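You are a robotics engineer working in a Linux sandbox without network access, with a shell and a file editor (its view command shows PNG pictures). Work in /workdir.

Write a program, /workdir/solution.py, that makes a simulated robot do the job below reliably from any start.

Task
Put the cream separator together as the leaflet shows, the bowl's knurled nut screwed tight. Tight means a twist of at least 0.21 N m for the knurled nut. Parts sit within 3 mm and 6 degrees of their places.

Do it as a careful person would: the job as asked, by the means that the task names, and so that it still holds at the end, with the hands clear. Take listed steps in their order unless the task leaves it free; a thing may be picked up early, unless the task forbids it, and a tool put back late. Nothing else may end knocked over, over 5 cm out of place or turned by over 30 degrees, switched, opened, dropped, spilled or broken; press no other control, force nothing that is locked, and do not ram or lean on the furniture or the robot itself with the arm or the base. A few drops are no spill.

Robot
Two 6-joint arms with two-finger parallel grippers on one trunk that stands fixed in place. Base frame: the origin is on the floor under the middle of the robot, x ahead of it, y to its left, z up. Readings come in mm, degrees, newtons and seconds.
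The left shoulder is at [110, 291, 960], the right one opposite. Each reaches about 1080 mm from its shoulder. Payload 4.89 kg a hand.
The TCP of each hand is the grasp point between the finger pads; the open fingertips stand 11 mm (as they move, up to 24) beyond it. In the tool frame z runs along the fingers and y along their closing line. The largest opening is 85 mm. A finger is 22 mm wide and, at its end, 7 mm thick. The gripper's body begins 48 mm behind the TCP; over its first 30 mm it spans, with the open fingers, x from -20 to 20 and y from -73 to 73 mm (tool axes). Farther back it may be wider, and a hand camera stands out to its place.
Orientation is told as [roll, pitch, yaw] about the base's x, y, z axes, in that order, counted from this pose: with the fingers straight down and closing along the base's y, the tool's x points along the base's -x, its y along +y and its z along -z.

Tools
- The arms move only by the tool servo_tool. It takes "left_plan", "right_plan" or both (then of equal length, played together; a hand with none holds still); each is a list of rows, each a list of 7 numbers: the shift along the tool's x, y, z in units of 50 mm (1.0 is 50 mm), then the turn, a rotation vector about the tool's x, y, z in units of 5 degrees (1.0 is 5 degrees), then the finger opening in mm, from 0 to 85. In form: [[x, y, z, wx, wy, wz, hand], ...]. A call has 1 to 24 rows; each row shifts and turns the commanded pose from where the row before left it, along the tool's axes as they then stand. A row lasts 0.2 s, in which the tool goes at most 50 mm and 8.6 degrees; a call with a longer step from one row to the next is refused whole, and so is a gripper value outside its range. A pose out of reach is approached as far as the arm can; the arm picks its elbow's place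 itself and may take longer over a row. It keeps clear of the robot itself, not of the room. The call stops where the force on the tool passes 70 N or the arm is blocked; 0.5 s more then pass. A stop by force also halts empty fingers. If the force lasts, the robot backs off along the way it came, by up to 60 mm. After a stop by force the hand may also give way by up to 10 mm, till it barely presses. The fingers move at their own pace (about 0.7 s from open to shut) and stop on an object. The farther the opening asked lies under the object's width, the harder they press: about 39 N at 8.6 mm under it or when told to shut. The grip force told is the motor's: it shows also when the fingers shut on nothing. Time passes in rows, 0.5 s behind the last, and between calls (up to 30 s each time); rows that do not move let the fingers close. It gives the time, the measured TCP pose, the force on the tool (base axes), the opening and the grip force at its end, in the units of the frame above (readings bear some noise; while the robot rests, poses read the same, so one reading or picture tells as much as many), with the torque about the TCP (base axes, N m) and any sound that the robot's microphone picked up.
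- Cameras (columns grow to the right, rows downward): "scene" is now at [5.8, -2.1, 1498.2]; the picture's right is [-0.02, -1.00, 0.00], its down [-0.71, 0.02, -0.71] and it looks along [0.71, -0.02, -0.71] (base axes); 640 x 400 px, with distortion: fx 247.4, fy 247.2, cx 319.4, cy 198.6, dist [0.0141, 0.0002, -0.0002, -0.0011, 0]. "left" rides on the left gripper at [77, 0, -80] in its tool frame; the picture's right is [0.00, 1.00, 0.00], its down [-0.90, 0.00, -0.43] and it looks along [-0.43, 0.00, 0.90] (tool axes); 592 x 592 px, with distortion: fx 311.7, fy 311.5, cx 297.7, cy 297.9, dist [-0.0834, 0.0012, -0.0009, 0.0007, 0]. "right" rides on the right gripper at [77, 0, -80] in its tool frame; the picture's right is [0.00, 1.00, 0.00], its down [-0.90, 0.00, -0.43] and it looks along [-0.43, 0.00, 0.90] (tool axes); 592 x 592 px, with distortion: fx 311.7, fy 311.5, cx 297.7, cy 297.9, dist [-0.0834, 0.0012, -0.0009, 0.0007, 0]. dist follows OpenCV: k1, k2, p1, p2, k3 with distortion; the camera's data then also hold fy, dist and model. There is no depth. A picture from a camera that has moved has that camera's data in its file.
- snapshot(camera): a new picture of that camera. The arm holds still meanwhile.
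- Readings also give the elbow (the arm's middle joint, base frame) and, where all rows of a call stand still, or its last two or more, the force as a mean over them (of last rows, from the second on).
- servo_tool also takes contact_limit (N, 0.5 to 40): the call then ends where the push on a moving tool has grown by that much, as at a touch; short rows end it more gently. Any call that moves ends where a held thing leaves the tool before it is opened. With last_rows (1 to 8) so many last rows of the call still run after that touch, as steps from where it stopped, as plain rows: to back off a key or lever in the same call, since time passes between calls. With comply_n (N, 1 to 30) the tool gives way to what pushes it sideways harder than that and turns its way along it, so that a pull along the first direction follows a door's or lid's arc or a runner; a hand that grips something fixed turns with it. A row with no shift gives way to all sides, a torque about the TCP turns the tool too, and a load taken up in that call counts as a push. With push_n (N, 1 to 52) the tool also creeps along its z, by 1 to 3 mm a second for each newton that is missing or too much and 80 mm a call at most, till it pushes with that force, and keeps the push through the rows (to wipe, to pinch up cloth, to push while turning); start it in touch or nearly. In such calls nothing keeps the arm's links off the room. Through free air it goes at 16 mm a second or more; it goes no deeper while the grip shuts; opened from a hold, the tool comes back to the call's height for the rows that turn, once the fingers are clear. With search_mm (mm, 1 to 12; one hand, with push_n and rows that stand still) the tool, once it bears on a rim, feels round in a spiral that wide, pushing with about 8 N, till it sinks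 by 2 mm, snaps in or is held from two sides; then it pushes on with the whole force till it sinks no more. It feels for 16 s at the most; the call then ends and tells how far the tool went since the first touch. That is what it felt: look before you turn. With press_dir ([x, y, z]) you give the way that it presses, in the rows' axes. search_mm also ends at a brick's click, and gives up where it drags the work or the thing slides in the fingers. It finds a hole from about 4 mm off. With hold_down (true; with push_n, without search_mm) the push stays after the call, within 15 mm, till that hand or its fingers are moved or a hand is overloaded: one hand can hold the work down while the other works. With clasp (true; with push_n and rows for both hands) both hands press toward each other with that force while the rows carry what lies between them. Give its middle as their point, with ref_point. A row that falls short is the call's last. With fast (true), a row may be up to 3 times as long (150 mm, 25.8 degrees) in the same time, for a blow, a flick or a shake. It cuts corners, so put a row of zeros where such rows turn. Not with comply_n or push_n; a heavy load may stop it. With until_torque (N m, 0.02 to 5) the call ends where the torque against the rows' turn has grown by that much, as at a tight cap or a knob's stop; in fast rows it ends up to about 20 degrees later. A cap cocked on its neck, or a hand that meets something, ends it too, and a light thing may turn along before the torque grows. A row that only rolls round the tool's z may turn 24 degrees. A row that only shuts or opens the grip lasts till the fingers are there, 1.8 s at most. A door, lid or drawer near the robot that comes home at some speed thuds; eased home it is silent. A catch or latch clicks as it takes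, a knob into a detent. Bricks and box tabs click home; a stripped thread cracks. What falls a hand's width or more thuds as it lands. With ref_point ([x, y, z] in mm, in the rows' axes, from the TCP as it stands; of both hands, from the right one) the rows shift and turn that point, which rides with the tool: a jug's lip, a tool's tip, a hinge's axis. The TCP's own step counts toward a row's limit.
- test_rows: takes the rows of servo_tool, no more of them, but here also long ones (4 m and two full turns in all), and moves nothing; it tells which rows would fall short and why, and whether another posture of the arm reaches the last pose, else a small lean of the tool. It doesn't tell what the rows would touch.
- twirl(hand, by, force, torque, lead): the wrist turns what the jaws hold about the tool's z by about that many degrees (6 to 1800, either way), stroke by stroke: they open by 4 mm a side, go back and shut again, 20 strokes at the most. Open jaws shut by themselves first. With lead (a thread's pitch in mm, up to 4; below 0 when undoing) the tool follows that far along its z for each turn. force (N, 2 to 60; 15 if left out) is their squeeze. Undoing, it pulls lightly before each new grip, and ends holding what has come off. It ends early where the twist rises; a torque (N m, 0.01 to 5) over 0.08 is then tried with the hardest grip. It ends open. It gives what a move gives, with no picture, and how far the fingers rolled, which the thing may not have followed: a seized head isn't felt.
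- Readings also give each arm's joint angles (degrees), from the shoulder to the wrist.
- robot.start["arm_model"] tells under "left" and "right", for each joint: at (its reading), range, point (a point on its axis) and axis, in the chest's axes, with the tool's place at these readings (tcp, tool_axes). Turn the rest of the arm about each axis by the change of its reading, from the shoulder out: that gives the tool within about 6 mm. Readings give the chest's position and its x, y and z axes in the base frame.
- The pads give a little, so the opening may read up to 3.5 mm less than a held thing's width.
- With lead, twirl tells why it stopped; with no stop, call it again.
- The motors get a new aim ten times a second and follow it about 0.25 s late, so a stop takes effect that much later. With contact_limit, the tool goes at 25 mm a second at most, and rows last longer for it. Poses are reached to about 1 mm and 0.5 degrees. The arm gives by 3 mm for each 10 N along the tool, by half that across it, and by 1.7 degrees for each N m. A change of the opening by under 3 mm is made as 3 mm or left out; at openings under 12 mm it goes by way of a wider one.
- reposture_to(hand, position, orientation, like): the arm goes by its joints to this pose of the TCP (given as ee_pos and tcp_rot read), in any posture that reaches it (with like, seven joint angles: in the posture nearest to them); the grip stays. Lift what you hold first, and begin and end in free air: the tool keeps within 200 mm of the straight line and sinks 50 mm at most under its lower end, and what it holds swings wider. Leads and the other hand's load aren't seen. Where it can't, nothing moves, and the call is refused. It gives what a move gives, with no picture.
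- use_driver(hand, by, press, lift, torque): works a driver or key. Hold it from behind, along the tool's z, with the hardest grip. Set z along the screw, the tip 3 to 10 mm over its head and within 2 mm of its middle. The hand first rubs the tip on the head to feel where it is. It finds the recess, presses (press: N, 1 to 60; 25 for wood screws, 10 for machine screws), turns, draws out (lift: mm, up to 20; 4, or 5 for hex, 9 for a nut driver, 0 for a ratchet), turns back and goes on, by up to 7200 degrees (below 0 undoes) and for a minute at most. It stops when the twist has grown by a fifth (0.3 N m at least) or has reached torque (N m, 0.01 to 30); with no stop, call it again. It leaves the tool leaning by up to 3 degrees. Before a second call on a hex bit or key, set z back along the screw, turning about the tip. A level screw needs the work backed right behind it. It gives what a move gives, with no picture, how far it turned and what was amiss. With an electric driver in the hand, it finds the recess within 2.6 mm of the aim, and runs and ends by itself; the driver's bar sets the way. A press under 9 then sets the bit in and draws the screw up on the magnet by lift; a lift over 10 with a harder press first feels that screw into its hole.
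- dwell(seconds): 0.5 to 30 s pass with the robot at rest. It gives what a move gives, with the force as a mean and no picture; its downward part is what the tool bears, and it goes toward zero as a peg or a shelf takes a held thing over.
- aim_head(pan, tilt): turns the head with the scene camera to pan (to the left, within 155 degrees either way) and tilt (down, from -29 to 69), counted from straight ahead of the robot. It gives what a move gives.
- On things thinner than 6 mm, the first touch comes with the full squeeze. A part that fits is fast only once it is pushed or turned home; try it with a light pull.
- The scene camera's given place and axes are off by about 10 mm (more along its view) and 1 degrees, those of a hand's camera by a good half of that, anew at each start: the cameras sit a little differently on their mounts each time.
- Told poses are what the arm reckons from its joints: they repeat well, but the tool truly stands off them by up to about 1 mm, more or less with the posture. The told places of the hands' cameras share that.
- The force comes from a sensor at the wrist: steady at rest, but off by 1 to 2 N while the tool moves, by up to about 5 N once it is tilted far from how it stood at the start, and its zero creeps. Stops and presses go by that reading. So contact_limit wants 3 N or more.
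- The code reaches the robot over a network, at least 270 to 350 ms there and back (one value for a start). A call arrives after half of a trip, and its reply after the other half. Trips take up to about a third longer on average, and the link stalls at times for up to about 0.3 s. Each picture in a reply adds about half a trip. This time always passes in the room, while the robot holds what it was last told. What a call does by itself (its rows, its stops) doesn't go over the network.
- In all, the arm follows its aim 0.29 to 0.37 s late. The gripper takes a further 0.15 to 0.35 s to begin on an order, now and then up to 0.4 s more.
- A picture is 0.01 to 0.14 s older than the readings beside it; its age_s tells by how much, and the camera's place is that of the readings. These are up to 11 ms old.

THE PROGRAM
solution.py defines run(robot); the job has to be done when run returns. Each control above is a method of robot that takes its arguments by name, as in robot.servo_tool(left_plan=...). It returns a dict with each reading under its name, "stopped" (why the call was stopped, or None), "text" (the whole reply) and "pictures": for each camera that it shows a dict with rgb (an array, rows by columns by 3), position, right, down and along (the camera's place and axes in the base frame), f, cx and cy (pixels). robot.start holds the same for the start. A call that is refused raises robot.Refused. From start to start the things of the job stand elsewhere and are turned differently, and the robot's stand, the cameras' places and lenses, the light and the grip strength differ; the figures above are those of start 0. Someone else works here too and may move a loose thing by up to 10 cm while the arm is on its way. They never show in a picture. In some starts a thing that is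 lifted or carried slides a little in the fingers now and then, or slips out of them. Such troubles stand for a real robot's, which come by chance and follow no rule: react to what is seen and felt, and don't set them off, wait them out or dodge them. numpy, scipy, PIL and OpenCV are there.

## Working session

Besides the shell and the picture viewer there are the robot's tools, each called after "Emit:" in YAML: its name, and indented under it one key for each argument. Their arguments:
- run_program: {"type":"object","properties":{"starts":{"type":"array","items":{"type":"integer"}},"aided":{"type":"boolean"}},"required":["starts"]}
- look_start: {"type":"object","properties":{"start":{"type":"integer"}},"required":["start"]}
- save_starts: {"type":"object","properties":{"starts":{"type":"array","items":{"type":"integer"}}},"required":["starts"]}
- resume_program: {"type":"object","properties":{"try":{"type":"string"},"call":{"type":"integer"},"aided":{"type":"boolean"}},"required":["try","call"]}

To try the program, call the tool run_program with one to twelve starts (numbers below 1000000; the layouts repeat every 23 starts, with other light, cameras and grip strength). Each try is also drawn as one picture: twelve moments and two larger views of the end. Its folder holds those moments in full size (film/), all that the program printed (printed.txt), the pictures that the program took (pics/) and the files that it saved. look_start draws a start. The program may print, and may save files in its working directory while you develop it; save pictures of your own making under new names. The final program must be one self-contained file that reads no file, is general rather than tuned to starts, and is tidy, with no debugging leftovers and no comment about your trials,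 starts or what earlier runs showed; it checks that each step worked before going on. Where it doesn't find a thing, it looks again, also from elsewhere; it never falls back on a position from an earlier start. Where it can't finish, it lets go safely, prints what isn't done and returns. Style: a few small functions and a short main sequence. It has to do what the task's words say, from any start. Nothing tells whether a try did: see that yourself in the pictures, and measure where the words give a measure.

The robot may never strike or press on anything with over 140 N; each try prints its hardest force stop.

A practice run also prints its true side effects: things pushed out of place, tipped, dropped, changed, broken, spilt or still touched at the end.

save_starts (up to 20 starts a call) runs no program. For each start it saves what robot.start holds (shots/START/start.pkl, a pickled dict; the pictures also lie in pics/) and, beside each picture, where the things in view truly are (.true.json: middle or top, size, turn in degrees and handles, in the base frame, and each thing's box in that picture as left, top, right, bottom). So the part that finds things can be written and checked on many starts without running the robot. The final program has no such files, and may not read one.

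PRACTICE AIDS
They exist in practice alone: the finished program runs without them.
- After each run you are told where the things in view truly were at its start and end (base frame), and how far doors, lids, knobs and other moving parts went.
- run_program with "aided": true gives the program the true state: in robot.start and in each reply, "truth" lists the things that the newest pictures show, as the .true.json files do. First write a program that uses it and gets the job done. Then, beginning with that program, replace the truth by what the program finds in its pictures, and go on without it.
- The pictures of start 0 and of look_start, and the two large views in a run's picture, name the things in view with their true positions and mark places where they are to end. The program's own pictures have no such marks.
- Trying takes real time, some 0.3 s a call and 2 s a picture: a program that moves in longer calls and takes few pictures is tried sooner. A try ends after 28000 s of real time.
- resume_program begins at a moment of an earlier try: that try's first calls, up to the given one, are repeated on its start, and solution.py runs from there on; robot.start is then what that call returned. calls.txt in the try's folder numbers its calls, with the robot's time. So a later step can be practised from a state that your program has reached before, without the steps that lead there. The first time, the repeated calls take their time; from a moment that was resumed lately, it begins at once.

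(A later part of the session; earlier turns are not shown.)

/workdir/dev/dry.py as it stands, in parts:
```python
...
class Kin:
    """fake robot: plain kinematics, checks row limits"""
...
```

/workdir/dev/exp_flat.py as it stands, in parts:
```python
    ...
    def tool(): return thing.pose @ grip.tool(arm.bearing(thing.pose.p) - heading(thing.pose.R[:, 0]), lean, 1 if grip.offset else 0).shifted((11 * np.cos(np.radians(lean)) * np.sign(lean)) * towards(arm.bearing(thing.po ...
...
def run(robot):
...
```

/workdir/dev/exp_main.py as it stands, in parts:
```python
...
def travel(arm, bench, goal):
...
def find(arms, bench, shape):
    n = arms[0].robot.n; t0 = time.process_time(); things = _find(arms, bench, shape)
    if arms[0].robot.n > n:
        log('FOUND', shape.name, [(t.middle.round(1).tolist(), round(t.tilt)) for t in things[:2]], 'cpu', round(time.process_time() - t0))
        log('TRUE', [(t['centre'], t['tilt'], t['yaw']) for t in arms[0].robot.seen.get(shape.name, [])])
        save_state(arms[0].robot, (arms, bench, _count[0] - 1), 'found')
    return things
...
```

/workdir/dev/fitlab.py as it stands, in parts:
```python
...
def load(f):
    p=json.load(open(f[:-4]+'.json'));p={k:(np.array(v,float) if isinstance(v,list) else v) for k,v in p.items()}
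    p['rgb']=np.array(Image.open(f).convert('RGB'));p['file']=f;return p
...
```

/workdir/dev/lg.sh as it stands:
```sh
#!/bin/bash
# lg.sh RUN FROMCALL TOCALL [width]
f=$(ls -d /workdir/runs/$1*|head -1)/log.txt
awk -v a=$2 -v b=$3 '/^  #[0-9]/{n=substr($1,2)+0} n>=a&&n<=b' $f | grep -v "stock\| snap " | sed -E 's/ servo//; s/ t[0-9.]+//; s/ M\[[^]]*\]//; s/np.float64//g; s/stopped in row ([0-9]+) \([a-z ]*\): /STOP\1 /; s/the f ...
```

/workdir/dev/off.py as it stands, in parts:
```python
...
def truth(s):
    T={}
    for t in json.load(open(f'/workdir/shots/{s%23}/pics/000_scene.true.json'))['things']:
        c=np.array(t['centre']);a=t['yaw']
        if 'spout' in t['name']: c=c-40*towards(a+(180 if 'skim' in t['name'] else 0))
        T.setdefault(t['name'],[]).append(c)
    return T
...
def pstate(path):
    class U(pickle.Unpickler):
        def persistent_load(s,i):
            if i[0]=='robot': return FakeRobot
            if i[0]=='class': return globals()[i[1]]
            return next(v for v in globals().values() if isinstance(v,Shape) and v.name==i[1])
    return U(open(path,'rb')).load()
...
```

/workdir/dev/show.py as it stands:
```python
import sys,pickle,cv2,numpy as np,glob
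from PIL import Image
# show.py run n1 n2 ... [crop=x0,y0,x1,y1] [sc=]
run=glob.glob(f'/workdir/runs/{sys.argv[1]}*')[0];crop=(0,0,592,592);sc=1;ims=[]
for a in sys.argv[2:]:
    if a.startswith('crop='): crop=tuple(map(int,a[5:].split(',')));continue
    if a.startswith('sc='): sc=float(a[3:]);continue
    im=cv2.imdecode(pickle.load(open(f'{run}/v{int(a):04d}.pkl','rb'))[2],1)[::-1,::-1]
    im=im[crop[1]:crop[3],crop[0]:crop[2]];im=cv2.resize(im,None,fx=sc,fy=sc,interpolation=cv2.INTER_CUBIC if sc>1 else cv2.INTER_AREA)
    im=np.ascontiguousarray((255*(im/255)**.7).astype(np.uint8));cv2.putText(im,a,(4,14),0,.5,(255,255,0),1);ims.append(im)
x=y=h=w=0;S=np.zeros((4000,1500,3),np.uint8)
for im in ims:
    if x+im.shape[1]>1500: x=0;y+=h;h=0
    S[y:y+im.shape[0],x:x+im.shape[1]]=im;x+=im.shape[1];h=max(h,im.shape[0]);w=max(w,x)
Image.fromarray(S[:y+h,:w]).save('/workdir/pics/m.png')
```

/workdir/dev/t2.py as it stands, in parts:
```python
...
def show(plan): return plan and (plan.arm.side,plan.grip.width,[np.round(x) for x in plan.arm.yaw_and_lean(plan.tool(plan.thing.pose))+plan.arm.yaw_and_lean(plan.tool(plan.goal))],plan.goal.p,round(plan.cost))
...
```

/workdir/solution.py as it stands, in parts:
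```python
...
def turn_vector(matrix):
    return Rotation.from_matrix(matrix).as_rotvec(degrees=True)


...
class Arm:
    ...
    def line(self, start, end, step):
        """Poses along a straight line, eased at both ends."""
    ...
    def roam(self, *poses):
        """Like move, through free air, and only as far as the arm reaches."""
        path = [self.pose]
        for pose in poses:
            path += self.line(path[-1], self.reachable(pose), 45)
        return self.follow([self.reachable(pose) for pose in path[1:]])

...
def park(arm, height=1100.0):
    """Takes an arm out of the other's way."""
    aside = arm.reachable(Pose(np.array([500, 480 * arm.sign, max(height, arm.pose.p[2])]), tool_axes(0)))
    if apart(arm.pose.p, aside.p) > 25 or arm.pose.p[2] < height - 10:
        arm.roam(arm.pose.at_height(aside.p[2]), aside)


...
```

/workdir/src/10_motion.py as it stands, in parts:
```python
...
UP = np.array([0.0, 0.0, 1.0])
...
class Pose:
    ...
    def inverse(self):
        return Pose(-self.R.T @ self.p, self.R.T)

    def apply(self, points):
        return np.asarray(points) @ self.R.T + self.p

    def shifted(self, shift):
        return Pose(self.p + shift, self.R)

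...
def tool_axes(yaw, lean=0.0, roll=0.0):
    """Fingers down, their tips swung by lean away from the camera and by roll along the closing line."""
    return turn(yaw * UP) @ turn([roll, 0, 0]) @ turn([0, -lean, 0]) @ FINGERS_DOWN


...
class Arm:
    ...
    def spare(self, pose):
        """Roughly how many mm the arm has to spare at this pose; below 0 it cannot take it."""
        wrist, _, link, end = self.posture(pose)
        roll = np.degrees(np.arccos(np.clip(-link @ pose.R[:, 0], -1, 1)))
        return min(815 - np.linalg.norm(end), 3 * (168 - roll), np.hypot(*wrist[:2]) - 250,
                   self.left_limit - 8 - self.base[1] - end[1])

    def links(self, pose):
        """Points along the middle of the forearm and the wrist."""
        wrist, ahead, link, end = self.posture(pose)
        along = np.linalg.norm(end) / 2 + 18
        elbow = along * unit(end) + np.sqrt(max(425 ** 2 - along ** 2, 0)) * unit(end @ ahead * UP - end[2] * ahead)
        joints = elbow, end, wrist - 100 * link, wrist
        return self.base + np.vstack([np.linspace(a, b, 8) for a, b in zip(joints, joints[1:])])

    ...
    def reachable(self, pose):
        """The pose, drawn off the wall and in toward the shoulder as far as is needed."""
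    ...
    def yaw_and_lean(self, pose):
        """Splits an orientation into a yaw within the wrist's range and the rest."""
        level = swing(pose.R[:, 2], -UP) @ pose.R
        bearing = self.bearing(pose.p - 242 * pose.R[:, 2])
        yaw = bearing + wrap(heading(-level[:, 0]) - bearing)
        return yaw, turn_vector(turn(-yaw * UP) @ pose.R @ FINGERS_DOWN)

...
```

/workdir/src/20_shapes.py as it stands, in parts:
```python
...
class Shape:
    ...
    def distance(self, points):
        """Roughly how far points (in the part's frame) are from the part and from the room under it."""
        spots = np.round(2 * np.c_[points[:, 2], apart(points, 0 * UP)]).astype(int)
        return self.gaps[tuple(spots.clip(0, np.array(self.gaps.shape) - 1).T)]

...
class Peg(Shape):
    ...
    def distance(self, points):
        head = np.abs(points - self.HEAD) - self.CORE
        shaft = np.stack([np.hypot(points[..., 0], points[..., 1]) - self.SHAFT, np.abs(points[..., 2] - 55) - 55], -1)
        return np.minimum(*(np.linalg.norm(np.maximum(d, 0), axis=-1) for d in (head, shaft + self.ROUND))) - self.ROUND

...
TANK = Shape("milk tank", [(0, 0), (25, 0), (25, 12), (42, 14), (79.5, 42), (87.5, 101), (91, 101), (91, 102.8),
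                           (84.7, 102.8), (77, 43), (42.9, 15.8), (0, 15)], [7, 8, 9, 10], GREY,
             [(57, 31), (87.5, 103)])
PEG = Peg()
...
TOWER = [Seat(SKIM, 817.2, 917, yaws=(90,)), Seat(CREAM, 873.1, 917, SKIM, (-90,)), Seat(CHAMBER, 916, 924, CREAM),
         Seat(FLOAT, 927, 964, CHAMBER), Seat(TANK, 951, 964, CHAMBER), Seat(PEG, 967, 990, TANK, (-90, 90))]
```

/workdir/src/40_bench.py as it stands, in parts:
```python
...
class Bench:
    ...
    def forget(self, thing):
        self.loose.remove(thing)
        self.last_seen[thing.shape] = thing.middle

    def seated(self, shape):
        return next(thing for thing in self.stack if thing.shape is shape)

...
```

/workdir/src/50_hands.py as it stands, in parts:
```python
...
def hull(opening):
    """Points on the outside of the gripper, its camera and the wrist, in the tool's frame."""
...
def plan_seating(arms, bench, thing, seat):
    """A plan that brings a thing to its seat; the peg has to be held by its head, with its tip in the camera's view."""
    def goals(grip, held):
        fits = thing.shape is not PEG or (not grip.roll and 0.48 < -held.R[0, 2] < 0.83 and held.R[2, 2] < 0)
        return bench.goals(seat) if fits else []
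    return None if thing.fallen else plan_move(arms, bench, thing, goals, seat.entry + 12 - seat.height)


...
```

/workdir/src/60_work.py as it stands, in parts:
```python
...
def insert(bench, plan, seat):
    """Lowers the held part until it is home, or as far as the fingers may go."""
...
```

```bash
cd /workdir && n=$(grep -B14 -m1 "TRY seal" runs/023_start4/log.txt | grep -m1 -oP '#\K\d+'); dev/lg.sh 023_start4 $((n-3)) $((n+12)) 150; grep -B16 -m1 "TRY seal" runs/023_start4/log.txt | grep snap; python3 dev/show.py 023_start4 $(grep -B16 -m1 "TRY seal" runs/023_start4/log.txt | grep snap | grep -oP '#\K\d+')  $(grep snap runs/023_start4/log.txt | grep -oP '#\K\d+' | sed -n 3p)
```

```text
  #198 l [886.8,445.2,772.6] [15.0,0.1,10.1] F[-0.8,0.1,0.4] w14.8 g0.2   
  #199 l [886.8,445.1,802.4] [15.0,-0.1,10.1] F[-0.7,0.8,-0.2] w85.1 g0.1   
  #200 l [886.8,445.1,802.4] [15.0,-0.1,10.1] F[-0.9,1.0,-0.4] w85.1 g0.1   
=== laid state at call 200
  #201 l [877.8,461.2,809.7] [0.3,0.2,4.2] F[-0.4,-0.1,1.8] w85.1 g0.1   
spot rubber seal [879.95 481.18 740.  ] [-0.05  1.18  0.  ] 0.71 1.0 1.0
  #203 l [877.7,461.1,809.7] [0.3,0.2,4.2] F[-0.1,-0.3,1.6] w15.7 g0.0   
  #204 l [877.5,460.1,768.0] [-0.4,-0.1,4.2] F[0.3,0.9,2.6] w15.7 g0.0 {cl: 5}  
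  #205 l [877.4,459.9,768.2] [0.2,-0.2,4.2] F[0.2,0.5,1.5] w15.7 g0.1 {cl: 8}  
  #206 l [877.5,460.2,768.3] [0.2,0.3,4.1] F[0.5,0.7,2.1] w15.7 g0.1 {cl: 8}  
  #207 l [877.8,461.3,767.9] [-0.4,0.3,4.6] F[0.3,1.4,4.0] w15.7 g0.1 {cl: 8}  
  #208 l [877.7,458.9,768.0] [-0.4,0.4,4.6] F[0.4,1.3,2.7] w15.7 g0.0 {cl: 3} STOP4 touch
  #209 l [877.7,458.9,768.0] [-0.4,0.4,4.6] F[0.3,0.9,1.9] w15.7 g0.1   
  #210 l [877.6,458.9,768.0] [-0.5,-0.1,4.6] F[0.9,1.1,1.5] w0.0 g25.9   
  #211 l [877.7,457.6,827.7] [-0.5,-0.1,4.6] F[0.1,0.3,1.3] w0.0 g26.0   
  #212 l [877.8,457.5,828.2] [-0.4,0.0,4.6] F[0.5,-0.1,1.6] w0.0 g25.7   
TRY seal pre 16 ask 0 press 0 | z0 768.0 z3 768.0 F -2.1 -2.1 -2.5 w 0.0 g 25.9 -> h 60 True True 0.0 [[880.0,481.0,742.0,0]]
  #202 snap left
  #213 snap left
```

View /workdir/pics/m.png

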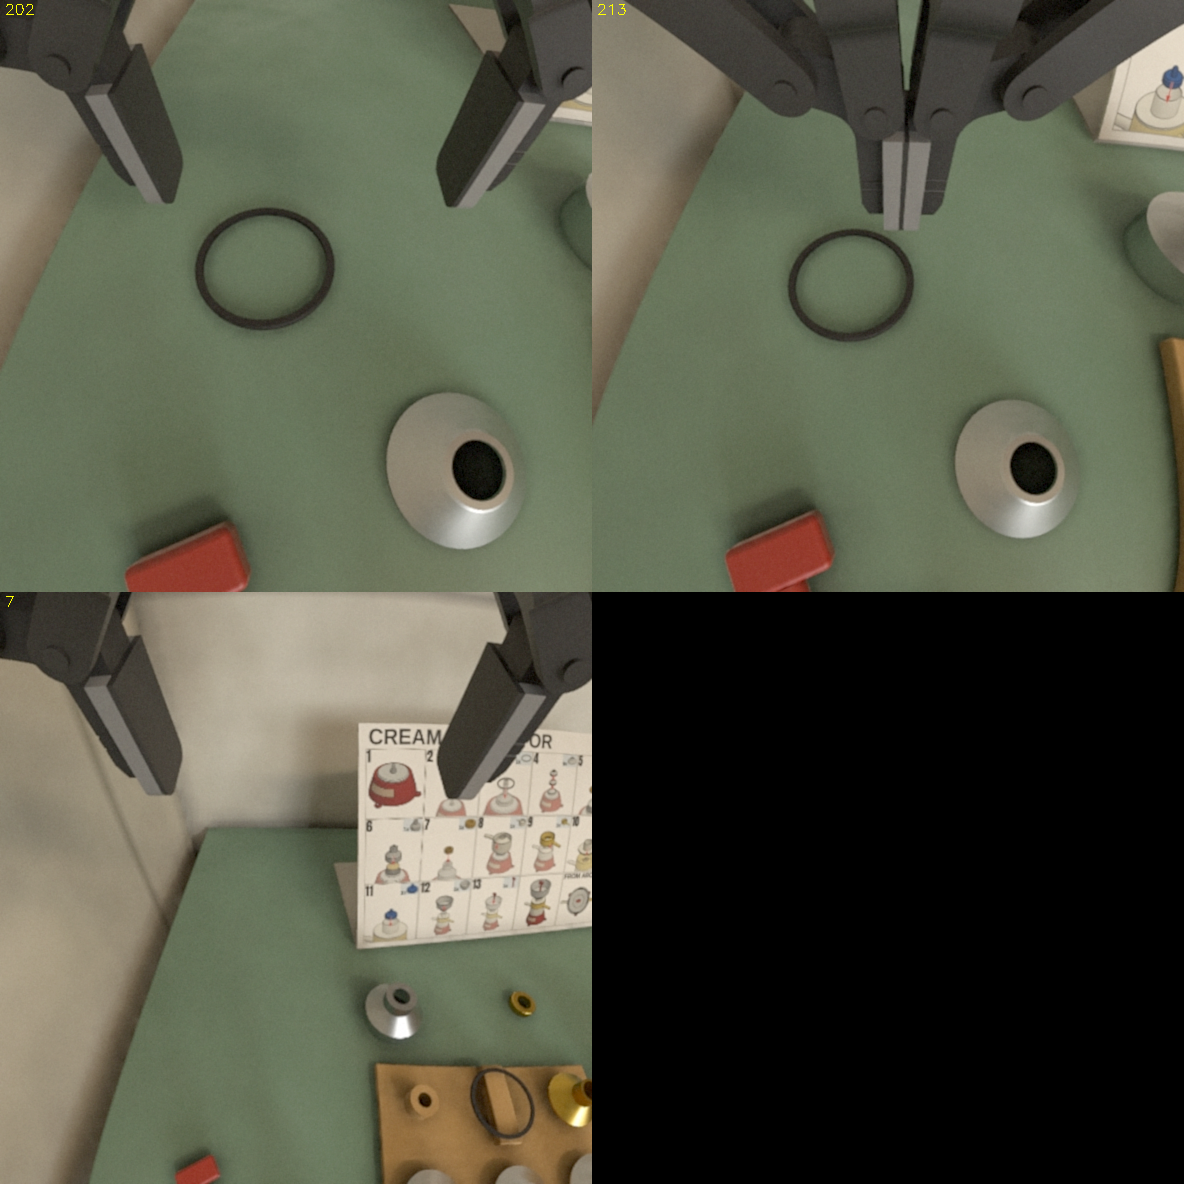

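```bash
cd /workdir
for x in "0 453 470" "10 284 300" "9 199 215" "15 46 140" "4 488 530"; do set -- $x; echo "-- start $1"; dev/lg.sh 022_start$1/ $2 $3 175 | grep -v "^  #\|^  locate\|^===" | head -14; done
```

```text
-- start 0
-- start 10
-- start 9
-- start 15
-- start 4awk: fatal: cannot open file `/workdir/runs/022_start0/calls.txt/log.txt' for reading: Not a directory
awk: fatal: cannot open file `/workdir/runs/022_start10/calls.txt/log.txt' for reading: Not a directory
awk: fatal: cannot open file `/workdir/runs/022_start9/calls.txt/log.txt' for reading: Not a directory
awk: fatal: cannot open file `/workdir/runs/022_start15/calls.txt/log.txt' for reading: Not a directory
awk: fatal: cannot open file `/workdir/runs/022_start4/calls.txt/log.txt' for reading: Not a directory
```

```bash
cd /workdir && sed -i 's|^f=.*|f=/workdir/runs/$1/log.txt|' dev/lg.sh; sed -i "s|^run=glob.glob.*\[0\];|run=f'/workdir/runs/{sys.argv[1]}';|" dev/show.py
for x in "0 453 470" "10 284 300" "9 199 215" "15 46 140" "4 488 530"; do set -- $x; echo "-- start $1"; dev/lg.sh 022_start$1 $2 $3 175 | grep -v "^  #\|^  locate\|^===" | head -16;  awk -v a=$2 -v b=$3 '/^  #[0-9]/{n=substr($1,2)+0} n>=a&&n<=b&&/snap/{printf n" "}' runs/022_start$1/log.txt; echo; done
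```

```text
-- start 0
  strays [([906.0,-166.0,762.0],79),([834.0,60.0,764.0],50)]
located necked top disc [831.14  59.91 758.14] 117 [843.46  51.94 765.68] 0.55 0.49 0.99
FOUND necked top disc [([831.1,59.9,758.1],117)] cpu 7
TRUE [([828.0,182.0,778.0],0,-89.0)]
MISHAP there is no way to take the necked top disc
  strays [([914.0,-172.0,758.0],64),([834.0,63.0,765.0],47),([666.0,178.0,758.0],11)]
located necked top disc [831.08  59.93 758.62] 118 [843.29  51.87 766.24] 0.62 0.58 0.99
FOUND necked top disc [([831.1,59.9,758.6],118)] cpu 7
TRUE [([828.0,182.0,778.0],0,-89.0)]
MISHAP there is no way to take the necked top disc
456 458 460 466 468 470 
-- start 10
FOUND tap peg [([866.9,127.8,746.7],89)] cpu 2
TRUE [([867.0,128.0,747.0],89,89.0)]
MISHAP there is no way to take the tap peg
FOUND tap peg [([866.5,127.6,746.7],89)] cpu 2
TRUE [([867.0,128.0,747.0],89,89.0)]
MISHAP there is no way to take the tap peg
287 289 291 296 298 300 
-- start 9
  strays [([856.0,291.0,770.0],162)]
  strays [([857.0,292.0,763.0],113)]
located tap peg [850.59 286.21 761.21] 104 [806.21 248.4  775.36] 0.89 0.98 1.0
FOUND tap peg [([850.6,286.2,761.2],104)] cpu 11
TRUE [([850.0,286.0,761.0],104,-50.0)]
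MISHAP there is no way to take the tap peg
202 204 206 209 211 213 
-- start 15
  strays [([860.0,326.0,792.0],39)]
  strays [([1109.0,-8.0,752.0],25),([869.0,324.0,775.0],89)]
located bowl base [873.91 317.24 761.4 ] 109 [875.14 356.49 774.83] 0.4 0.59 1.0
FOUND bowl base [([873.9,317.2,761.4],109)] cpu 18
TRUE [([874.0,318.0,761.0],109,98.0)]
plan bowl base left 109 80.29 [-13.32  30.1   -0.  ] -> -55.00 [ 0. 70.  0.] [742.37 488.06 779.68] 70 cost 207 68.0
  strays [([663.0,538.0,773.0],60)]
located bowl base [662.19 539.88 761.46] 109 [697.36 522.57 775.09] 0.52 0.39 1.0
  strays [([675.0,-262.0,777.0],72)]
  strays [([675.0,-258.0,778.0],58)]
located bowl base [ 674.35 -251.17  780.36] 90 [ 673.2  -209.69  780.66] 0.22 0.79 1.0
FOUND bowl base [] cpu 39
TRUE [([663.0,540.0,762.0],110,32.0)]
MISHAP the bowl base is not to be found
  strays [([650.0,546.0,759.0],26)]
  strays [([664.0,536.0,777.0],116)]
50 52 54 57 59 61 76 78 80 83 85 87 90 92 94 98 100 102 108 110 112 115 117 119 123 125 127 130 132 134 138 140 
-- start 4
  strays []
  strays []
FOUND knurled nut [] cpu 3
TRUE []
MISHAP the knurled nut is not to be found
  strays []
492 494 496 499 501 503 506 508 510 518 520 522 525 527 529 
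```

```bash
cd /workdir && cat > dev/show.py <<'EOF'
import sys,pickle,cv2,numpy as np,glob
from PIL import Image
# show.py run n1 n2 [run2 n ...] [crop=x0,y0,x1,y1] [sc=]
crop=(0,0,592,592);sc=1;ims=[]
for a in sys.argv[1:]:
    if 'start' in a: run='/workdir/runs/'+a;continue
    if a.startswith('crop='): crop=tuple(map(int,a[5:].split(',')));continue
    if a.startswith('sc='): sc=float(a[3:]);continue
    im=cv2.imdecode(pickle.load(open(f'{run}/v{int(a):04d}.pkl','rb'))[2],1)[::-1,::-1]
    im=im[crop[1]:crop[3],crop[0]:crop[2]];im=cv2.resize(im,None,fx=sc,fy=sc,interpolation=cv2.INTER_CUBIC if sc>1 else cv2.INTER_AREA)
    im=np.ascontiguousarray((255*(im/255)**.7).astype(np.uint8));cv2.putText(im,run.split('start')[1]+':'+a,(4,14),0,.5,(255,255,0),1);ims.append(im)
x=y=h=w=0;S=np.zeros((4000,1500,3),np.uint8)
for im in ims:
    if x+im.shape[1]>1500: x=0;y+=h;h=0
    S[y:y+im.shape[0],x:x+im.shape[1]]=im;x+=im.shape[1];h=max(h,im.shape[0]);w=max(w,x)
Image.fromarray(S[:y+h,:w]).save('/workdir/pics/m.png')
EOF
python3 dev/show.py sc=0.83 022_start0 458 022_start10 289 022_start9 211 022_start15 59 022_start4 494 501
```

```text
(no output)
```

View /workdir/pics/m.png

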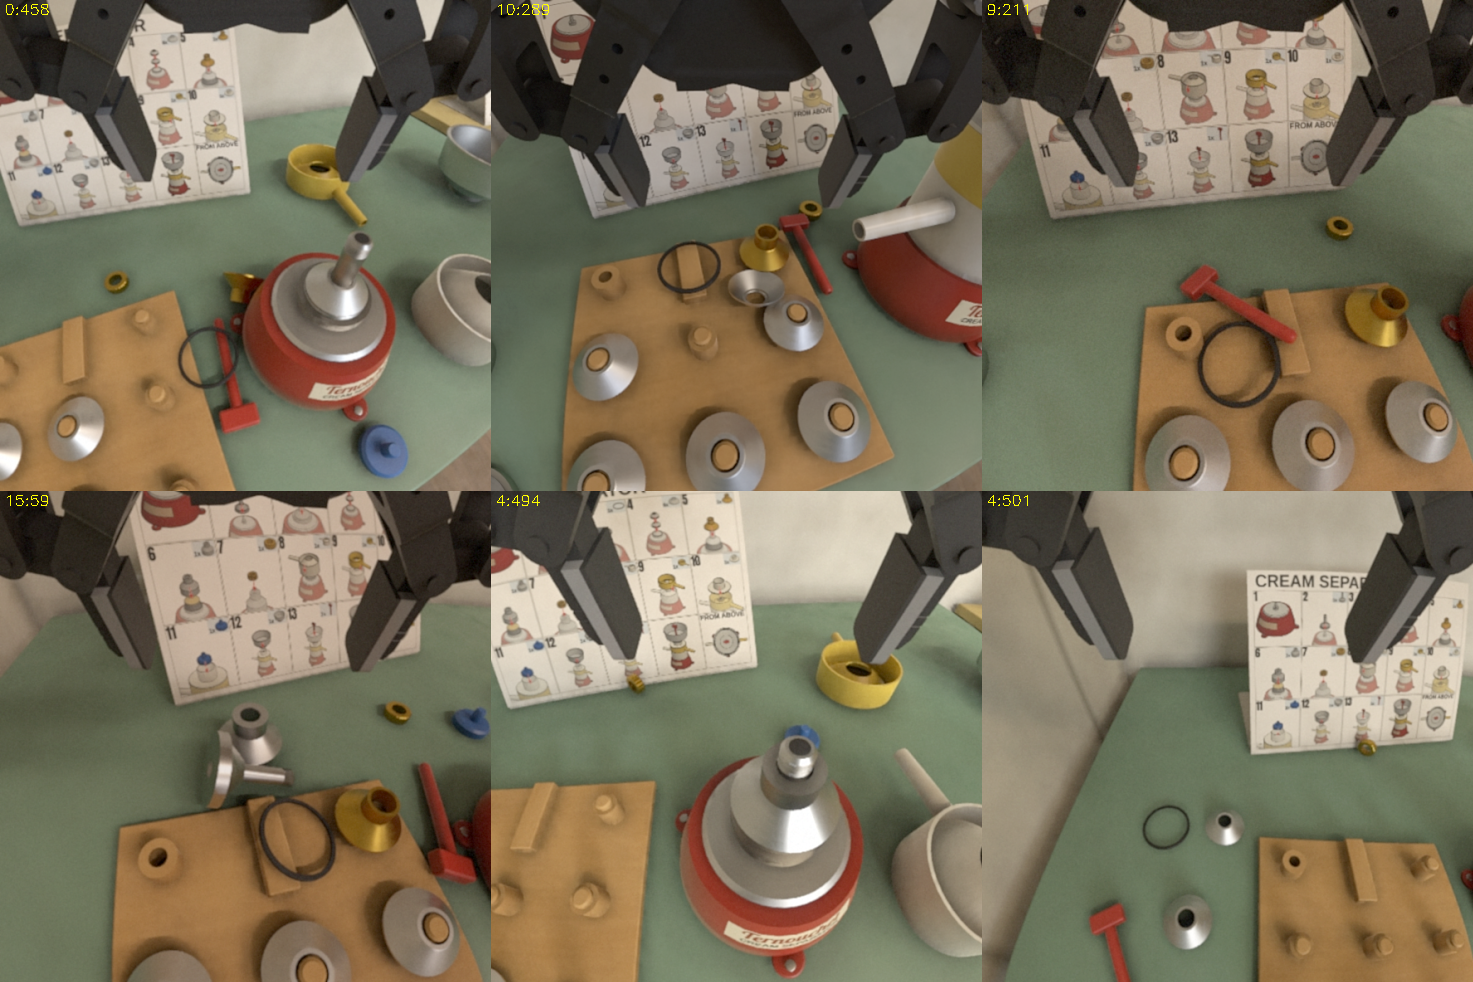

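```bash
cd /workdir && grep -n "=== install milk" runs/022_start13/log.txt; dev/lg.sh 022_start13 262 340 165 | grep -v "w85.. g0..   $\|locate \[" | head -90
```

```text
406:=== install milk tank state at call 257
  #262 l [942.9,236.5,807.1] [0.0,34.9,124.3] F[-0.8,0.6,0.1] w47.2 g0.1   
  #263 l [943.1,236.6,766.6] [0.0,34.9,124.8] F[-0.7,1.0,0.4] w47.2 g0.0 {cl: 5}  
  #264 l [942.0,236.4,765.8] [0.0,34.9,124.8] F[-0.9,0.3,0.4] w47.2 g0.0 {cl: 8}  
  #265 l [942.1,236.5,766.3] [0.0,34.9,124.8] F[-0.2,0.7,1.3] w38.0 g26.1   
  #266 l [942.0,236.2,796.1] [0.0,34.9,124.8] F[-0.9,0.3,-0.4] w38.0 g25.8   
hold tap peg [-1.05 -0.83  0.26] [ 0.16  0.25 -0.55] 0.9 0.72 0.88
  #268 l [805.6,117.9,1186.9] [-0.7,-22.4,45.4] F[-1.1,0.0,0.6] w38.0 g26.2   
  #269 l [730.7,50.0,1118.1] [-1.4,-54.5,1.2] F[-1.8,-0.3,1.8] w38.0 g26.1   
hold tap peg [-3.14 -1.09 -0.94] [-0.51  1.27 -0.04] 0.79 0.6 0.88
  guide milk tank [ 0.91 -1.03  0.  ] 0.34 0.94
  #271 l [731.5,48.8,1114.3] [-0.5,-55.5,1.0] F[-1.4,-0.2,1.7] w38.0 g25.7 {cl: 8}  
  #272 l [731.6,48.2,1113.0] [0.4,-55.4,-0.2] F[-1.8,-0.1,1.9] w38.0 g25.9 {cl: 8}  
  #273 l [732.8,48.4,1113.9] [-0.5,-55.5,0.5] F[-2.1,-0.5,1.6] w38.0 g26.0 {cl: 8}  
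  #274 l [731.1,48.0,1089.7] [0.3,-55.5,-0.2] F[-1.6,-0.2,2.0] w38.0 g26.0 {cl: 4} STOP19 touch
put tap peg [748.78  48.63 970.23] over seat 3.2 short -4 [-1.6 -0.2  2. ]
  #275 l [731.2,48.1,1117.3] [0.4,-55.5,-0.2] F[-1.6,-0.5,1.0] w38.0 g25.9   
hold tap peg [-0.01 -0.27 -0.09] [-0.08 -0.13 -0.03] 0.74 0.6 0.88
  guide milk tank [ 0.95 -0.    0.  ] 0.18 0.94
  #277 l [732.4,49.4,1113.8] [-0.5,-55.4,0.5] F[-1.7,0.1,1.6] w38.0 g25.8 {cl: 8}  
  #278 l [732.5,48.2,1114.3] [0.4,-55.4,-0.2] F[-1.5,0.4,1.3] w38.0 g25.6 {cl: 8}  
  #279 l [732.2,48.2,1089.6] [0.4,-55.5,-0.2] F[-1.4,0.1,2.6] w38.0 g25.6 {cl: 4} STOP20 touch
  #280 l [734.0,49.1,1089.6] [0.7,-55.3,-0.6] F[-3.5,0.4,5.8] w38.0 g25.3 {'push_n': 6,'search_mm': 3,'press_dir': [0.82,-0.00,0.56]}  ['the left tool went since the
  #281 l [734.3,49.5,1089.6] [0.1,-55.2,0.4] F[-2.9,-0.2,2.2] w38.0 g25.7 {cl: 4} STOP4 touch
put tap peg [751.34  49.76 969.95] over seat 3.0 short -4 [-2.9 -0.2  2.2]
  #282 l [735.2,48.4,1117.4] [0.1,-55.4,0.4] F[-1.6,0.0,1.2] w38.0 g25.7   
hold tap peg [-2.5  -0.01  0.54] [ 0.01  0.98 -0.  ] 0.79 0.6 0.88
  guide milk tank [0.7  0.54 0.  ] 0.14 0.91
  #284 l [733.0,49.4,1112.8] [0.2,-56.4,-0.1] F[-1.6,-0.6,1.3] w38.0 g25.6 {cl: 8}  
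  #285 l [732.2,48.4,1112.5] [0.1,-56.4,-0.1] F[-2.3,-0.3,1.9] w38.0 g26.1 {cl: 8}  
  #286 l [733.2,48.2,1112.4] [0.1,-56.4,0.4] F[-1.8,-0.3,1.5] w38.0 g25.7 {cl: 8}  
  #287 l [732.5,48.7,1089.3] [0.1,-56.5,-0.1] F[-1.2,-0.7,1.9] w38.0 g26.0 {cl: 4} STOP20 touch
  #288 l [731.6,51.7,1089.1] [-1.4,-56.4,0.4] F[-4.3,-2.9,8.8] w38.0 g25.8 {'push_n': 6,'search_mm': 3,'press_dir': [0.83,-0.00,0.55]}  ['the left tool went since th
  #289 l [732.0,51.5,1089.2] [-1.1,-56.2,1.0] F[-1.7,-1.7,3.0] w38.0 g25.9 {cl: 4} STOP4 touch
put tap peg [748.63  50.27 970.38] over seat 3.4 short -4 [-1.7 -1.7  3. ]
  #290 l [732.8,52.7,1117.1] [-0.1,-56.2,0.2] F[-2.1,-0.2,1.7] w38.0 g25.9   
hold tap peg [-1.64 -0.1   0.24] [-0.02  0.69 -0.01] 0.8 0.6 0.88
  guide milk tank [0.47 0.09 0.  ] 0.19 0.93
  #292 l [733.1,47.8,1111.3] [-0.1,-57.2,0.1] F[-1.6,0.4,1.2] w38.0 g26.2 {cl: 8}  
  #293 l [733.1,48.1,1112.5] [-0.1,-57.2,0.1] F[-1.7,-0.1,1.4] w38.0 g25.8 {cl: 8}  
  #294 l [733.0,48.9,1112.5] [-0.1,-56.7,0.7] F[-1.5,-0.3,1.6] w38.0 g26.0 {cl: 8}  
  #295 l [732.6,49.0,1088.9] [-0.1,-57.2,0.6] F[-1.7,-0.6,3.1] w38.0 g25.7 {cl: 4} STOP20 touch
  #296 l [735.5,50.0,1088.7] [0.9,-57.0,-1.4] F[-3.6,1.5,7.5] w38.0 g25.4 {'push_n': 6,'search_mm': 3,'press_dir': [0.84,0.00,0.54]}  ['the left tool went since the 
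  #297 l [735.3,49.0,1088.6] [1.0,-57.3,-0.3] F[-1.8,0.3,2.6] w38.0 g25.2 {cl: 4} STOP4 touch
put tap peg [752.55  50.19 970.33] over seat 3.2 short -4 [-1.8  0.3  2.6]
  #298 l [736.1,48.8,1116.4] [0.5,-57.4,0.0] F[-1.7,-0.7,1.6] w38.0 g26.1   
MISHAP the tap peg does not go in
  #299 l [898.0,195.2,1005.5] [0.1,13.3,98.0] F[-0.8,-0.6,0.2] w38.0 g26.0   ['heard: thud']
  #300 l [941.3,234.9,792.3] [0.2,32.3,124.6] F[-0.6,-0.1,-0.2] w38.0 g25.4   
hold tap peg [ 0.83 -1.49  2.41] [-4.04 -2.89  0.13] 0.97 0.88 0.88
  #302 l [942.7,236.0,768.8] [0.0,28.0,124.6] F[-0.9,-0.2,1.2] w38.0 g26.3 {cl: 3} STOP18 touch
  #303 l [942.7,236.0,768.8] [0.0,28.0,124.6] F[-0.5,-0.2,0.5] w48.0 g0.0   
  #304 l [942.6,236.1,781.3] [0.0,28.0,124.6] F[-0.6,0.0,0.1] w48.0 g0.1   
  #305 l [942.9,235.8,811.5] [0.0,28.0,124.6] F[-0.8,0.3,0.2] w84.8 g0.1   
  #306 l [942.9,235.8,811.5] [0.0,28.0,124.6] F[-0.8,0.1,0.4] w84.8 g0.0   
  #307 l [943.0,235.6,870.7] [0.0,28.0,124.6] F[-0.4,-0.1,0.4] w84.8 g0.1   
  #308 l [943.0,235.6,870.7] [0.0,28.0,124.6] F[-0.6,0.2,0.4] w84.8 g0.0   
plan tap peg left 89 124.78 [ 0. 35.  0.] -> 0.24 [ -0.   -54.41  -0.  ] [749.74  48.73 967.  ] 0 cost 38 37.4
  #310 l [942.3,236.9,807.2] [-0.1,34.9,124.6] F[-1.1,0.4,0.1] w84.8 g0.1   
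spot tap peg [1010.76  138.05  746.06] [ 0.96 -1.15  0.  ] 0.58 0.88 1.0
  #312 l [942.4,236.9,807.5] [-0.1,34.9,124.5] F[-0.8,0.3,0.3] w48.0 g0.0   
  #313 l [943.6,234.9,766.4] [-0.2,34.9,125.0] F[-0.7,-0.6,0.9] w48.0 g0.0 {cl: 5}  
  #314 l [943.6,235.6,765.7] [0.2,35.3,124.7] F[-0.6,0.7,0.4] w48.0 g0.1 {cl: 8}  
  #315 l [942.7,235.9,766.4] [0.1,35.4,124.7] F[-0.5,0.3,1.2] w38.0 g26.0   
  #316 l [943.2,236.2,796.1] [0.2,35.3,124.7] F[-0.3,0.3,0.0] w38.0 g26.6   
hold tap peg [-1.21 -0.51  0.46] [ 0.07  0.03 -0.66] 0.97 0.7 0.88
  #318 l [808.3,114.1,1187.4] [-0.4,-22.1,45.1] F[-1.2,0.2,0.7] w38.0 g25.6   
  #319 l [732.3,47.4,1118.9] [-0.5,-54.0,0.6] F[-2.1,-0.5,1.8] w38.0 g25.9   
hold tap peg [-2.82 -1.    0.29] [-0.51  1.17 -0.01] 0.79 0.62 0.88
  guide milk tank [0.26 0.03 0.  ] 0.04 0.93
  #321 l [731.8,48.4,1112.6] [-0.4,-55.0,1.1] F[-1.8,0.0,2.1] w38.0 g25.7 {cl: 8}  
  #322 l [731.5,48.2,1082.4] [-0.4,-55.0,0.6] F[-1.8,-0.4,2.1] w38.0 g25.6 {cl: 4}  
put tap peg [749.39  48.1  963.86] over seat -3.1 short -4 [-1.8 -0.4  2.1]
  #323 l [731.6,48.2,1082.5] [-0.4,-55.0,0.6] F[-1.9,-0.4,2.2] w48.0 g0.1   ['heard: thud,thud']
  #324 l [731.6,48.3,1121.3] [-0.4,-55.0,0.6] F[-1.3,0.0,1.3] w48.0 g0.1   
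  #325 l [731.1,48.2,1151.3] [-0.4,-55.0,0.6] F[-1.4,-0.2,1.7] w84.8 g0.1   
  #326 l [731.1,48.2,1151.3] [-0.4,-55.0,0.6] F[-1.5,-0.1,1.6] w84.8 g0.0   
sits tap peg [0.9  0.28 1.51] [ 0.02 -2.26 -0.21] 0.09 0.0 1.0
  #328 l [750.0,48.8,1137.2] [0.2,0.1,51.4] F[-0.4,0.2,0.8] w84.8 g0.1   
sits tap peg [ 1.9  -0.02 -0.02] [-0.29 -1.37  0.33] 0.07 0.0 1.0
  #330 l [749.8,48.6,1137.1] [0.2,0.5,-108.4] F[-0.5,0.1,0.9] w84.8 g0.0   
sits tap peg [ 0.96 -0.57  1.29] [-0.48 -0.48  0.84] 0.08 0.0 1.0
MISHAP the tap peg does not sit right
  #332 l [749.8,48.6,1137.1] [0.2,0.5,-108.4] F[-0.7,0.1,0.9] w84.8 g0.2   
  #334 l [498.3,479.6,1135.6] [-0.3,0.0,0.1] F[-0.7,0.5,0.6] w84.8 g0.0   
  strays [([900.0,160.0,768.0],73)]
```

```bash
cd /workdir && cat > dev/tr.py <<'EOF'
import sys,json
run,a,b=sys.argv[1],int(sys.argv[2]),int(sys.argv[3]);last={}
for l in open(f'/workdir/runs/{run}/truth.txt'):
    n,T=json.loads(l)
    if a<=n<=b:
        o=[]
        for k in sys.argv[4:]:
            v=[([round(x) for x in t[1]],t[2],t[3]) for t in T if k in t[0]]
            if v and v!=last.get(k): o.append((k,v));last[k]=v
        if o: print(n,*o)
EOF
python3 dev/tr.py 022_start13 60 330 tank chamber cream skim; dev/lg.sh 022_start13 245 258 | grep -v "w85.. g0..   $"; python3 dev/show.py sc=0.8 022_start13 257 270 276
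```

```text
61 ('tank', [([904, -456, 791], 0, -60.0)]) ('chamber', [([663, -412, 763], 0, -41.0)]) ('cream', [([925, -106, 765], 0, 17.0)]) ('skim', [([716, -256, 777], 0, 92.0)])
76 ('skim', [([717, -257, 806], 0, 92.0)])
79 ('skim', [([751, 88, 964], 1, -91.0)])
88 ('skim', [([751, 88, 854], 0, -91.0)])
99 ('cream', [([923, -107, 794], 0, 17.0)])
108 ('cream', [([891, -127, 765], 0, -39.0)])
119 ('cream', [([891, -126, 794], 0, -39.0)])
121 ('cream', [([749, 8, 951], 0, -91.0)])
129 ('cream', [([748, 8, 898], 0, -92.0)])
142 ('chamber', [([664, -412, 794], 0, -41.0)])
150 ('chamber', [([663, -416, 763], 0, -38.0)])
163 ('chamber', [([663, -416, 793], 0, -38.0)])
165 ('chamber', [([747, 49, 958], 0, -38.0)])
172 ('chamber', [([751, 48, 939], 0, -38.0)])
218 ('chamber', [([751, 49, 939], 0, -38.0)])
227 ('tank', [([907, -458, 820], 1, -63.0)])
235 ('tank', [([869, -356, 791], 0, -57.0)])
246 ('tank', [([869, -354, 820], 1, -57.0)])
248 ('tank', [([749, 48, 1024], 0, -17.0)])
257 ('tank', [([750, 48, 1002], 0, -18.0)]) ('chamber', [([750, 48, 939], 0, -38.0)])
276 ('tank', [([751, 49, 1002], 0, -18.0)])
283 ('tank', [([751, 50, 1002], 0, -18.0)]) ('chamber', [([750, 50, 939], 0, -38.0)]) ('cream', [([748, 9, 898], 0, -92.0)])
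291 ('tank', [([750, 52, 1002], 0, -18.0)]) ('chamber', [([750, 51, 939], 0, -37.0)]) ('cream', [([748, 11, 898], 0, -93.0)])
301 ('tank', [([900, -2, 803], 44, 160.0)]) ('chamber', [([746, 48, 939], 0, -38.0)]) ('cream', [([744, 9, 898], 0, -94.0)]) ('skim', [([750, 89, 854], 0, -93.0)])
327 ('tank', [([900, -5, 802], 45, 163.0)])
  #245 r [854.0,-268.7,868.5] [-12.6,0.3,9.7] F[0.6,-0.4,-3.1] w8.0 g25.7   
hold milk tank [ 0.21  1.19 -1.49] [ 0.49 -0.11  0.07] 0.9 1.0 0.51
  #247 r [681.7,103.7,1071.0] [-13.6,0.5,50.2] F[0.9,-0.6,-2.4] w8.0 g25.9   
hold milk tank [-0.11 -0.22  0.  ] [-0.08  0.03 -0.07] 0.83 1.0 0.51
  guide float chamber [-0.53  0.58 -0.  ] 0.93 0.12
  #249 r [684.2,105.2,1067.2] [-13.3,0.5,49.7] F[0.7,-0.5,-2.3] w8.0 g25.9 {cl: 8}  
  #250 r [684.1,103.8,1067.7] [-13.3,0.1,50.2] F[0.3,-0.4,-2.3] w8.0 g25.5 {cl: 8}  
  #251 r [684.1,104.9,1067.8] [-13.3,0.6,49.7] F[0.5,-0.6,-2.6] w8.0 g26.0 {cl: 8}  
  #252 r [683.8,104.7,1050.0] [-13.4,0.5,49.7] F[0.6,-0.6,-1.4] w8.0 g26.3 {cl: 4} STOP16 touch
put milk tank [750.14  48.94 950.55] over seat -0.5 short -4 [ 0.6 -0.6 -1.4]
  #253 r [684.0,104.6,1049.3] [-13.3,0.5,50.2] F[0.5,-0.6,0.4] w27.2 g0.0   
  #254 r [683.9,104.3,1084.4] [-13.3,0.5,50.2] F[0.5,-0.6,-0.8] w27.2 g0.1   
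sits milk tank [-0.83  0.08 -0.07] [-0.06 -0.15  0.02] 0.86 1.0 0.94
=== install milk tank state at call 257
plan tap peg left 89 124.48 [-0. 35.  0.] -> 0.24 [  0.   -54.41   0.  ] [749.74  48.73 967.  ] 0 cost 23 37.4
```

View /workdir/pics/m.png

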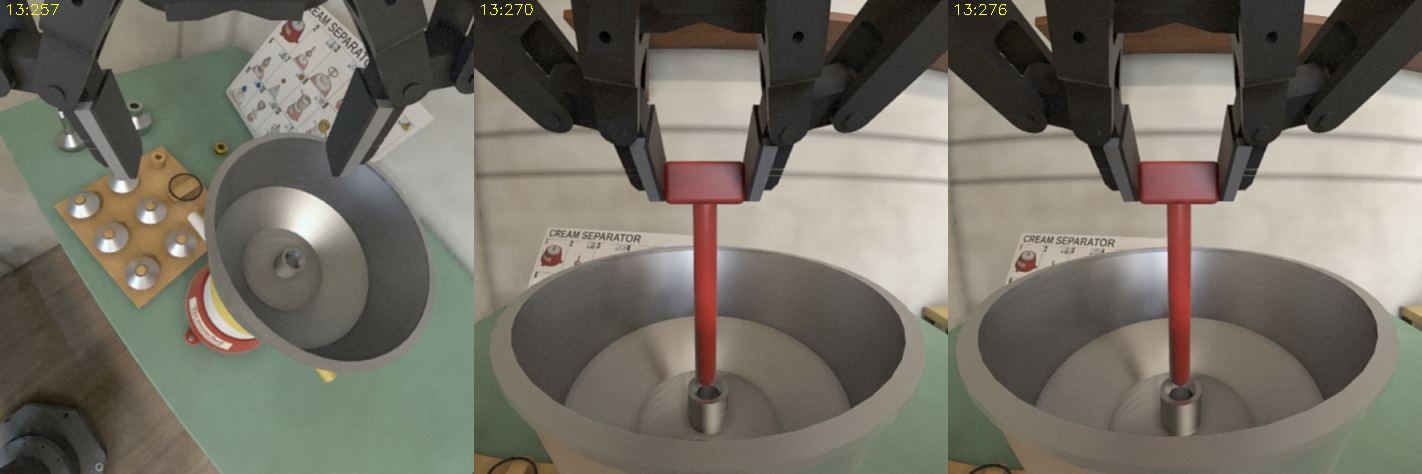

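```bash
cd /workdir && grep -h "^put tap" runs/02[12]*/log.txt | cut -c1-100 | grep -v "970.[23]"; cat runs/022_start13/calls.txt | sed -n '299,301p' | cut -c1-600; cd dev; cat > /tmp/a.py <<'EOF'
import sys;sys.path.insert(0,'/workdir/dev')
from dry import *
arms,bench,_=pstate('/workdir/runs/022_start13/state_0257.pkl');K=Kin(arms)
for a in arms:a.robot=K
th=find(arms,bench,PEG)[0];plan=plan_seating(arms,bench,th,TOWER[-1]);arm=plan.arm;bench.forget(th);arm.hold=plan;arm.opening=25.4
arm.pose=Pose(np.array([736.1,48.8,1116.4]),tool_axes(0,57.4))
def follow(way):
    for p in way:
        y,l=arm.yaw_and_lean(p);t=bench.seated(TANK);d=lambda P:t.shape.distance(t.pose.inverse().apply(P)).min().round()
        print(p.p.round(),round(y),l.round(),'hull',d(p.apply(hull(38))),'peg',(p@plan.held).p.round(),'links',d(arm.links(p)),round(arm.spare(p)))
    return True
arm.follow=follow
travel(arm,bench,arm.reachable(plan.tool(th.pose).shifted(30*UP)))
EOF
python3 /tmp/a.py
```

```text
put tap peg [750.07 101.44 966.94] over seat -0.1 short -4 [ 1.  -1.3  1.4]
put tap peg [801.59 -98.8  967.82] over seat 0.8 short -4 [-3.   2.4  3.4]
put tap peg [750.05 -47.24 966.73] over seat -0.3 short -4 [2.5 1.5 2.4]
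put tap peg [798.52 -51.08 966.65] over seat -0.5 short -4 [-0.7  0.4  0.4]
put tap peg [750.98 -50.5  967.58] over seat 0.5 short -4 [ 3.4 -1.6  0.3]
put tap peg [801.14  50.12 967.18] over seat 0.1 short -4 [-1.8 -0.9 -3.3]
put tap peg [750.87 -98.75 967.46] over seat 0.4 short -4 [-0.3 -1.2  1.1]
put tap peg [751.34  49.76 969.95] over seat 3.0 short -4 [-2.9 -0.2  2.2]
put tap peg [749.39  48.1  963.86] over seat -3.1 short -4 [-1.8 -0.4  2.1]
put tap peg [749.04  48.79 962.44] over seat -4.6 short -4 [-0.4 -1.5  1.7]
put tap peg [749.96  49.   962.31] over seat -4.7 short -4 [-1.4 -0.3  1.8]
put tap peg [749.69  48.8  962.4 ] over seat -4.6 short -4 [ 0.   0.7 -0.7]
put tap peg [749.79   0.06 966.72] over seat -0.2 short -4 [-0.7  0.5  2.3]
299 820.2 s servo_tool
300 823.8 s servo_tool
301 824.1 s snapshot
[ 736.   49. 1156.] 0 [  0. -57.   0.] hull 81.0 peg [ 761.   49. 1039.] links 140.0 233
[ 736.   49. 1192.] 0 [  0. -57.   0.] hull 100.0 peg [ 761.   49. 1075.] links 140.0 217
[ 736.   49. 1192.] 0 [  0. -57.   0.] hull 100.0 peg [ 761.   49. 1075.] links 140.0 217
[ 741.   53. 1193.] 3 [ -0. -55.  -0.] hull 100.0 peg [ 761.   54. 1075.] links 140.0 205
[ 751.   62. 1194.] 9 [  0. -51.   0.] hull 100.0 peg [ 762.   64. 1074.] links 137.0 179
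[ 761.   71. 1194.] 15 [ -0. -46.  -0.] hull 100.0 peg [ 763.   72. 1074.] links 122.0 153
[ 771.   80. 1194.] 21 [  0. -42.   0.] hull 100.0 peg [ 764.   78. 1074.] links 109.0 125
[ 780.   89. 1194.] 27 [  0. -38.   0.] hull 100.0 peg [ 766.   82. 1075.] links 103.0 98
[ 790.   98. 1193.] 33 [ -0. -33.  -0.] hull 100.0 peg [ 769.   84. 1075.] links 100.0 71
[ 800.  107. 1191.] 39 [ -0. -29.  -0.] hull 100.0 peg [ 773.   85. 1076.] links 101.0 46
[ 810.  116. 1189.] 44 [  0. -24.   0.] hull 100.0 peg [ 779.   86. 1077.] links 101.0 23
[ 816.  126. 1186.] 50 [  0. -20.   0.] hull 100.0 peg [ 783.   86. 1077.] links 101.0 7
[ 807.  142. 1182.] 56 [  0. -16.   0.] hull 100.0 peg [ 774.   92. 1078.] links 100.0 7
[ 802.  156. 1178.] 62 [  0. -11.   0.] hull 100.0 peg [ 770.   96. 1079.] links 100.0 7
[ 800.  168. 1173.] 68 [-0. -7. -0.] hull 100.0 peg [ 772.   99. 1079.] links 102.0 8
[ 802.  179. 1168.] 74 [ 0. -2.  0.] hull 99.0 peg [ 780.  100. 1080.] links 108.0 9
[ 812.  187. 1162.] 80 [0. 2. 0.] hull 96.0 peg [ 796.  100. 1080.] links 118.0 8
[ 825.  194. 1155.] 86 [ 0.  6. -0.] hull 95.0 peg [ 819.  100. 1081.] links 133.0 7
[ 889.  187. 1017.] 92 [ 0. 11. -0.] hull 63.0 peg [892.  88. 951.] links 140.0 21
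[ 899.  196. 1010.] 98 [ 0. 15. -0.] hull 73.0 peg [913.  93. 951.] links 140.0 29
[909. 205. 869.] 104 [ 0. 20. -0.] hull 81.0 peg [934.  99. 818.] links 107.0 74
[918. 214. 857.] 110 [ 0. 24. -0.] hull 92.0 peg [956. 108. 815.] links 102.0 84
[928. 223. 848.] 116 [ 0. 28.  0.] hull 100.0 peg [978. 119. 815.] links 100.0 96
[938. 232. 843.] 122 [ 0. 33.  0.] hull 100.0 peg [1000.  132.  818.] links 100.0 107
[943. 237. 842.] 124 [-0. 35.  0.] hull 100.0 peg [1010.  139.  822.] links 100.0 112
[943. 237. 842.] 124 [-0. 35.  0.] hull 100.0 peg [1010.  139.  822.] links 100.0 112
[943. 237. 830.] 124 [-0. 35.  0.] hull 100.0 peg [1010.  139.  810.] links 100.0 112
[943. 237. 807.] 124 [-0. 35.  0.] hull 100.0 peg [1010.  139.  787.] links 100.0 113
[943. 237. 796.] 124 [-0. 35.  0.] hull 100.0 peg [1010.  139.  776.] links 100.0 113
```

```bash
cd /workdir; cat > dev/exp_rows.py <<'EOF'
def run(robot):
    arms = [Arm(robot, side) for side in ("left", "right")]
    rng = np.random.default_rng(int(abs(robot.start['left_ee_pos'][0] * 10))); out = []
    for a in arms[::-1]: park(a)
    for a in arms:
        a.left_limit = 2000
        a.roam(Pose(np.array([650, 300. * a.sign, 1050]), tool_axes(0)))
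        for i in range(260):
            while True:
                p = np.array([rng.uniform(620, 1000), rng.uniform(-100, 520) * a.sign, rng.choice([rng.uniform(770, 850), rng.uniform(850, 1150)])])
                goal = Pose(p, tool_axes(rng.uniform(-180, 180), rng.choice([-1, 1]) * rng.uniform(30, 80), rng.uniform(-10, 10)))
                if i == 0: goal = Pose(np.array([880.6, 454.2 * a.sign, 811]), tool_axes(-90.7 * a.sign, -69.6)); break
                if a.spare(goal) > -25: break
            path = [a.pose] + a.line(a.pose, goal, 45); path = path[::len(path) // 12 + 1][:-1] + [goal]
            steps = [x.inverse() @ y for x, y in zip(path, path[1:])]
            try: r = robot.test_rows(**{a.side + '_plan': [[*map(float, s.p / 50), *map(float, turn_vector(s.R) / 5), 70.0] for s in steps]})
            except robot.Refused as e: r = {'text': 'REFUSED ' + str(e)}
            out.append((a.side, [(q.p, q.R) for q in path], {k: v for k, v in r.items() if k != 'pictures'}))
        park(a)
    pickle.dump(out, open('rows.pkl', 'wb'))
EOF
cat src/*.py dev/hook.py dev/exp_rows.py > solution.py; python3 -m py_compile solution.py
```

```text
(no output)
```

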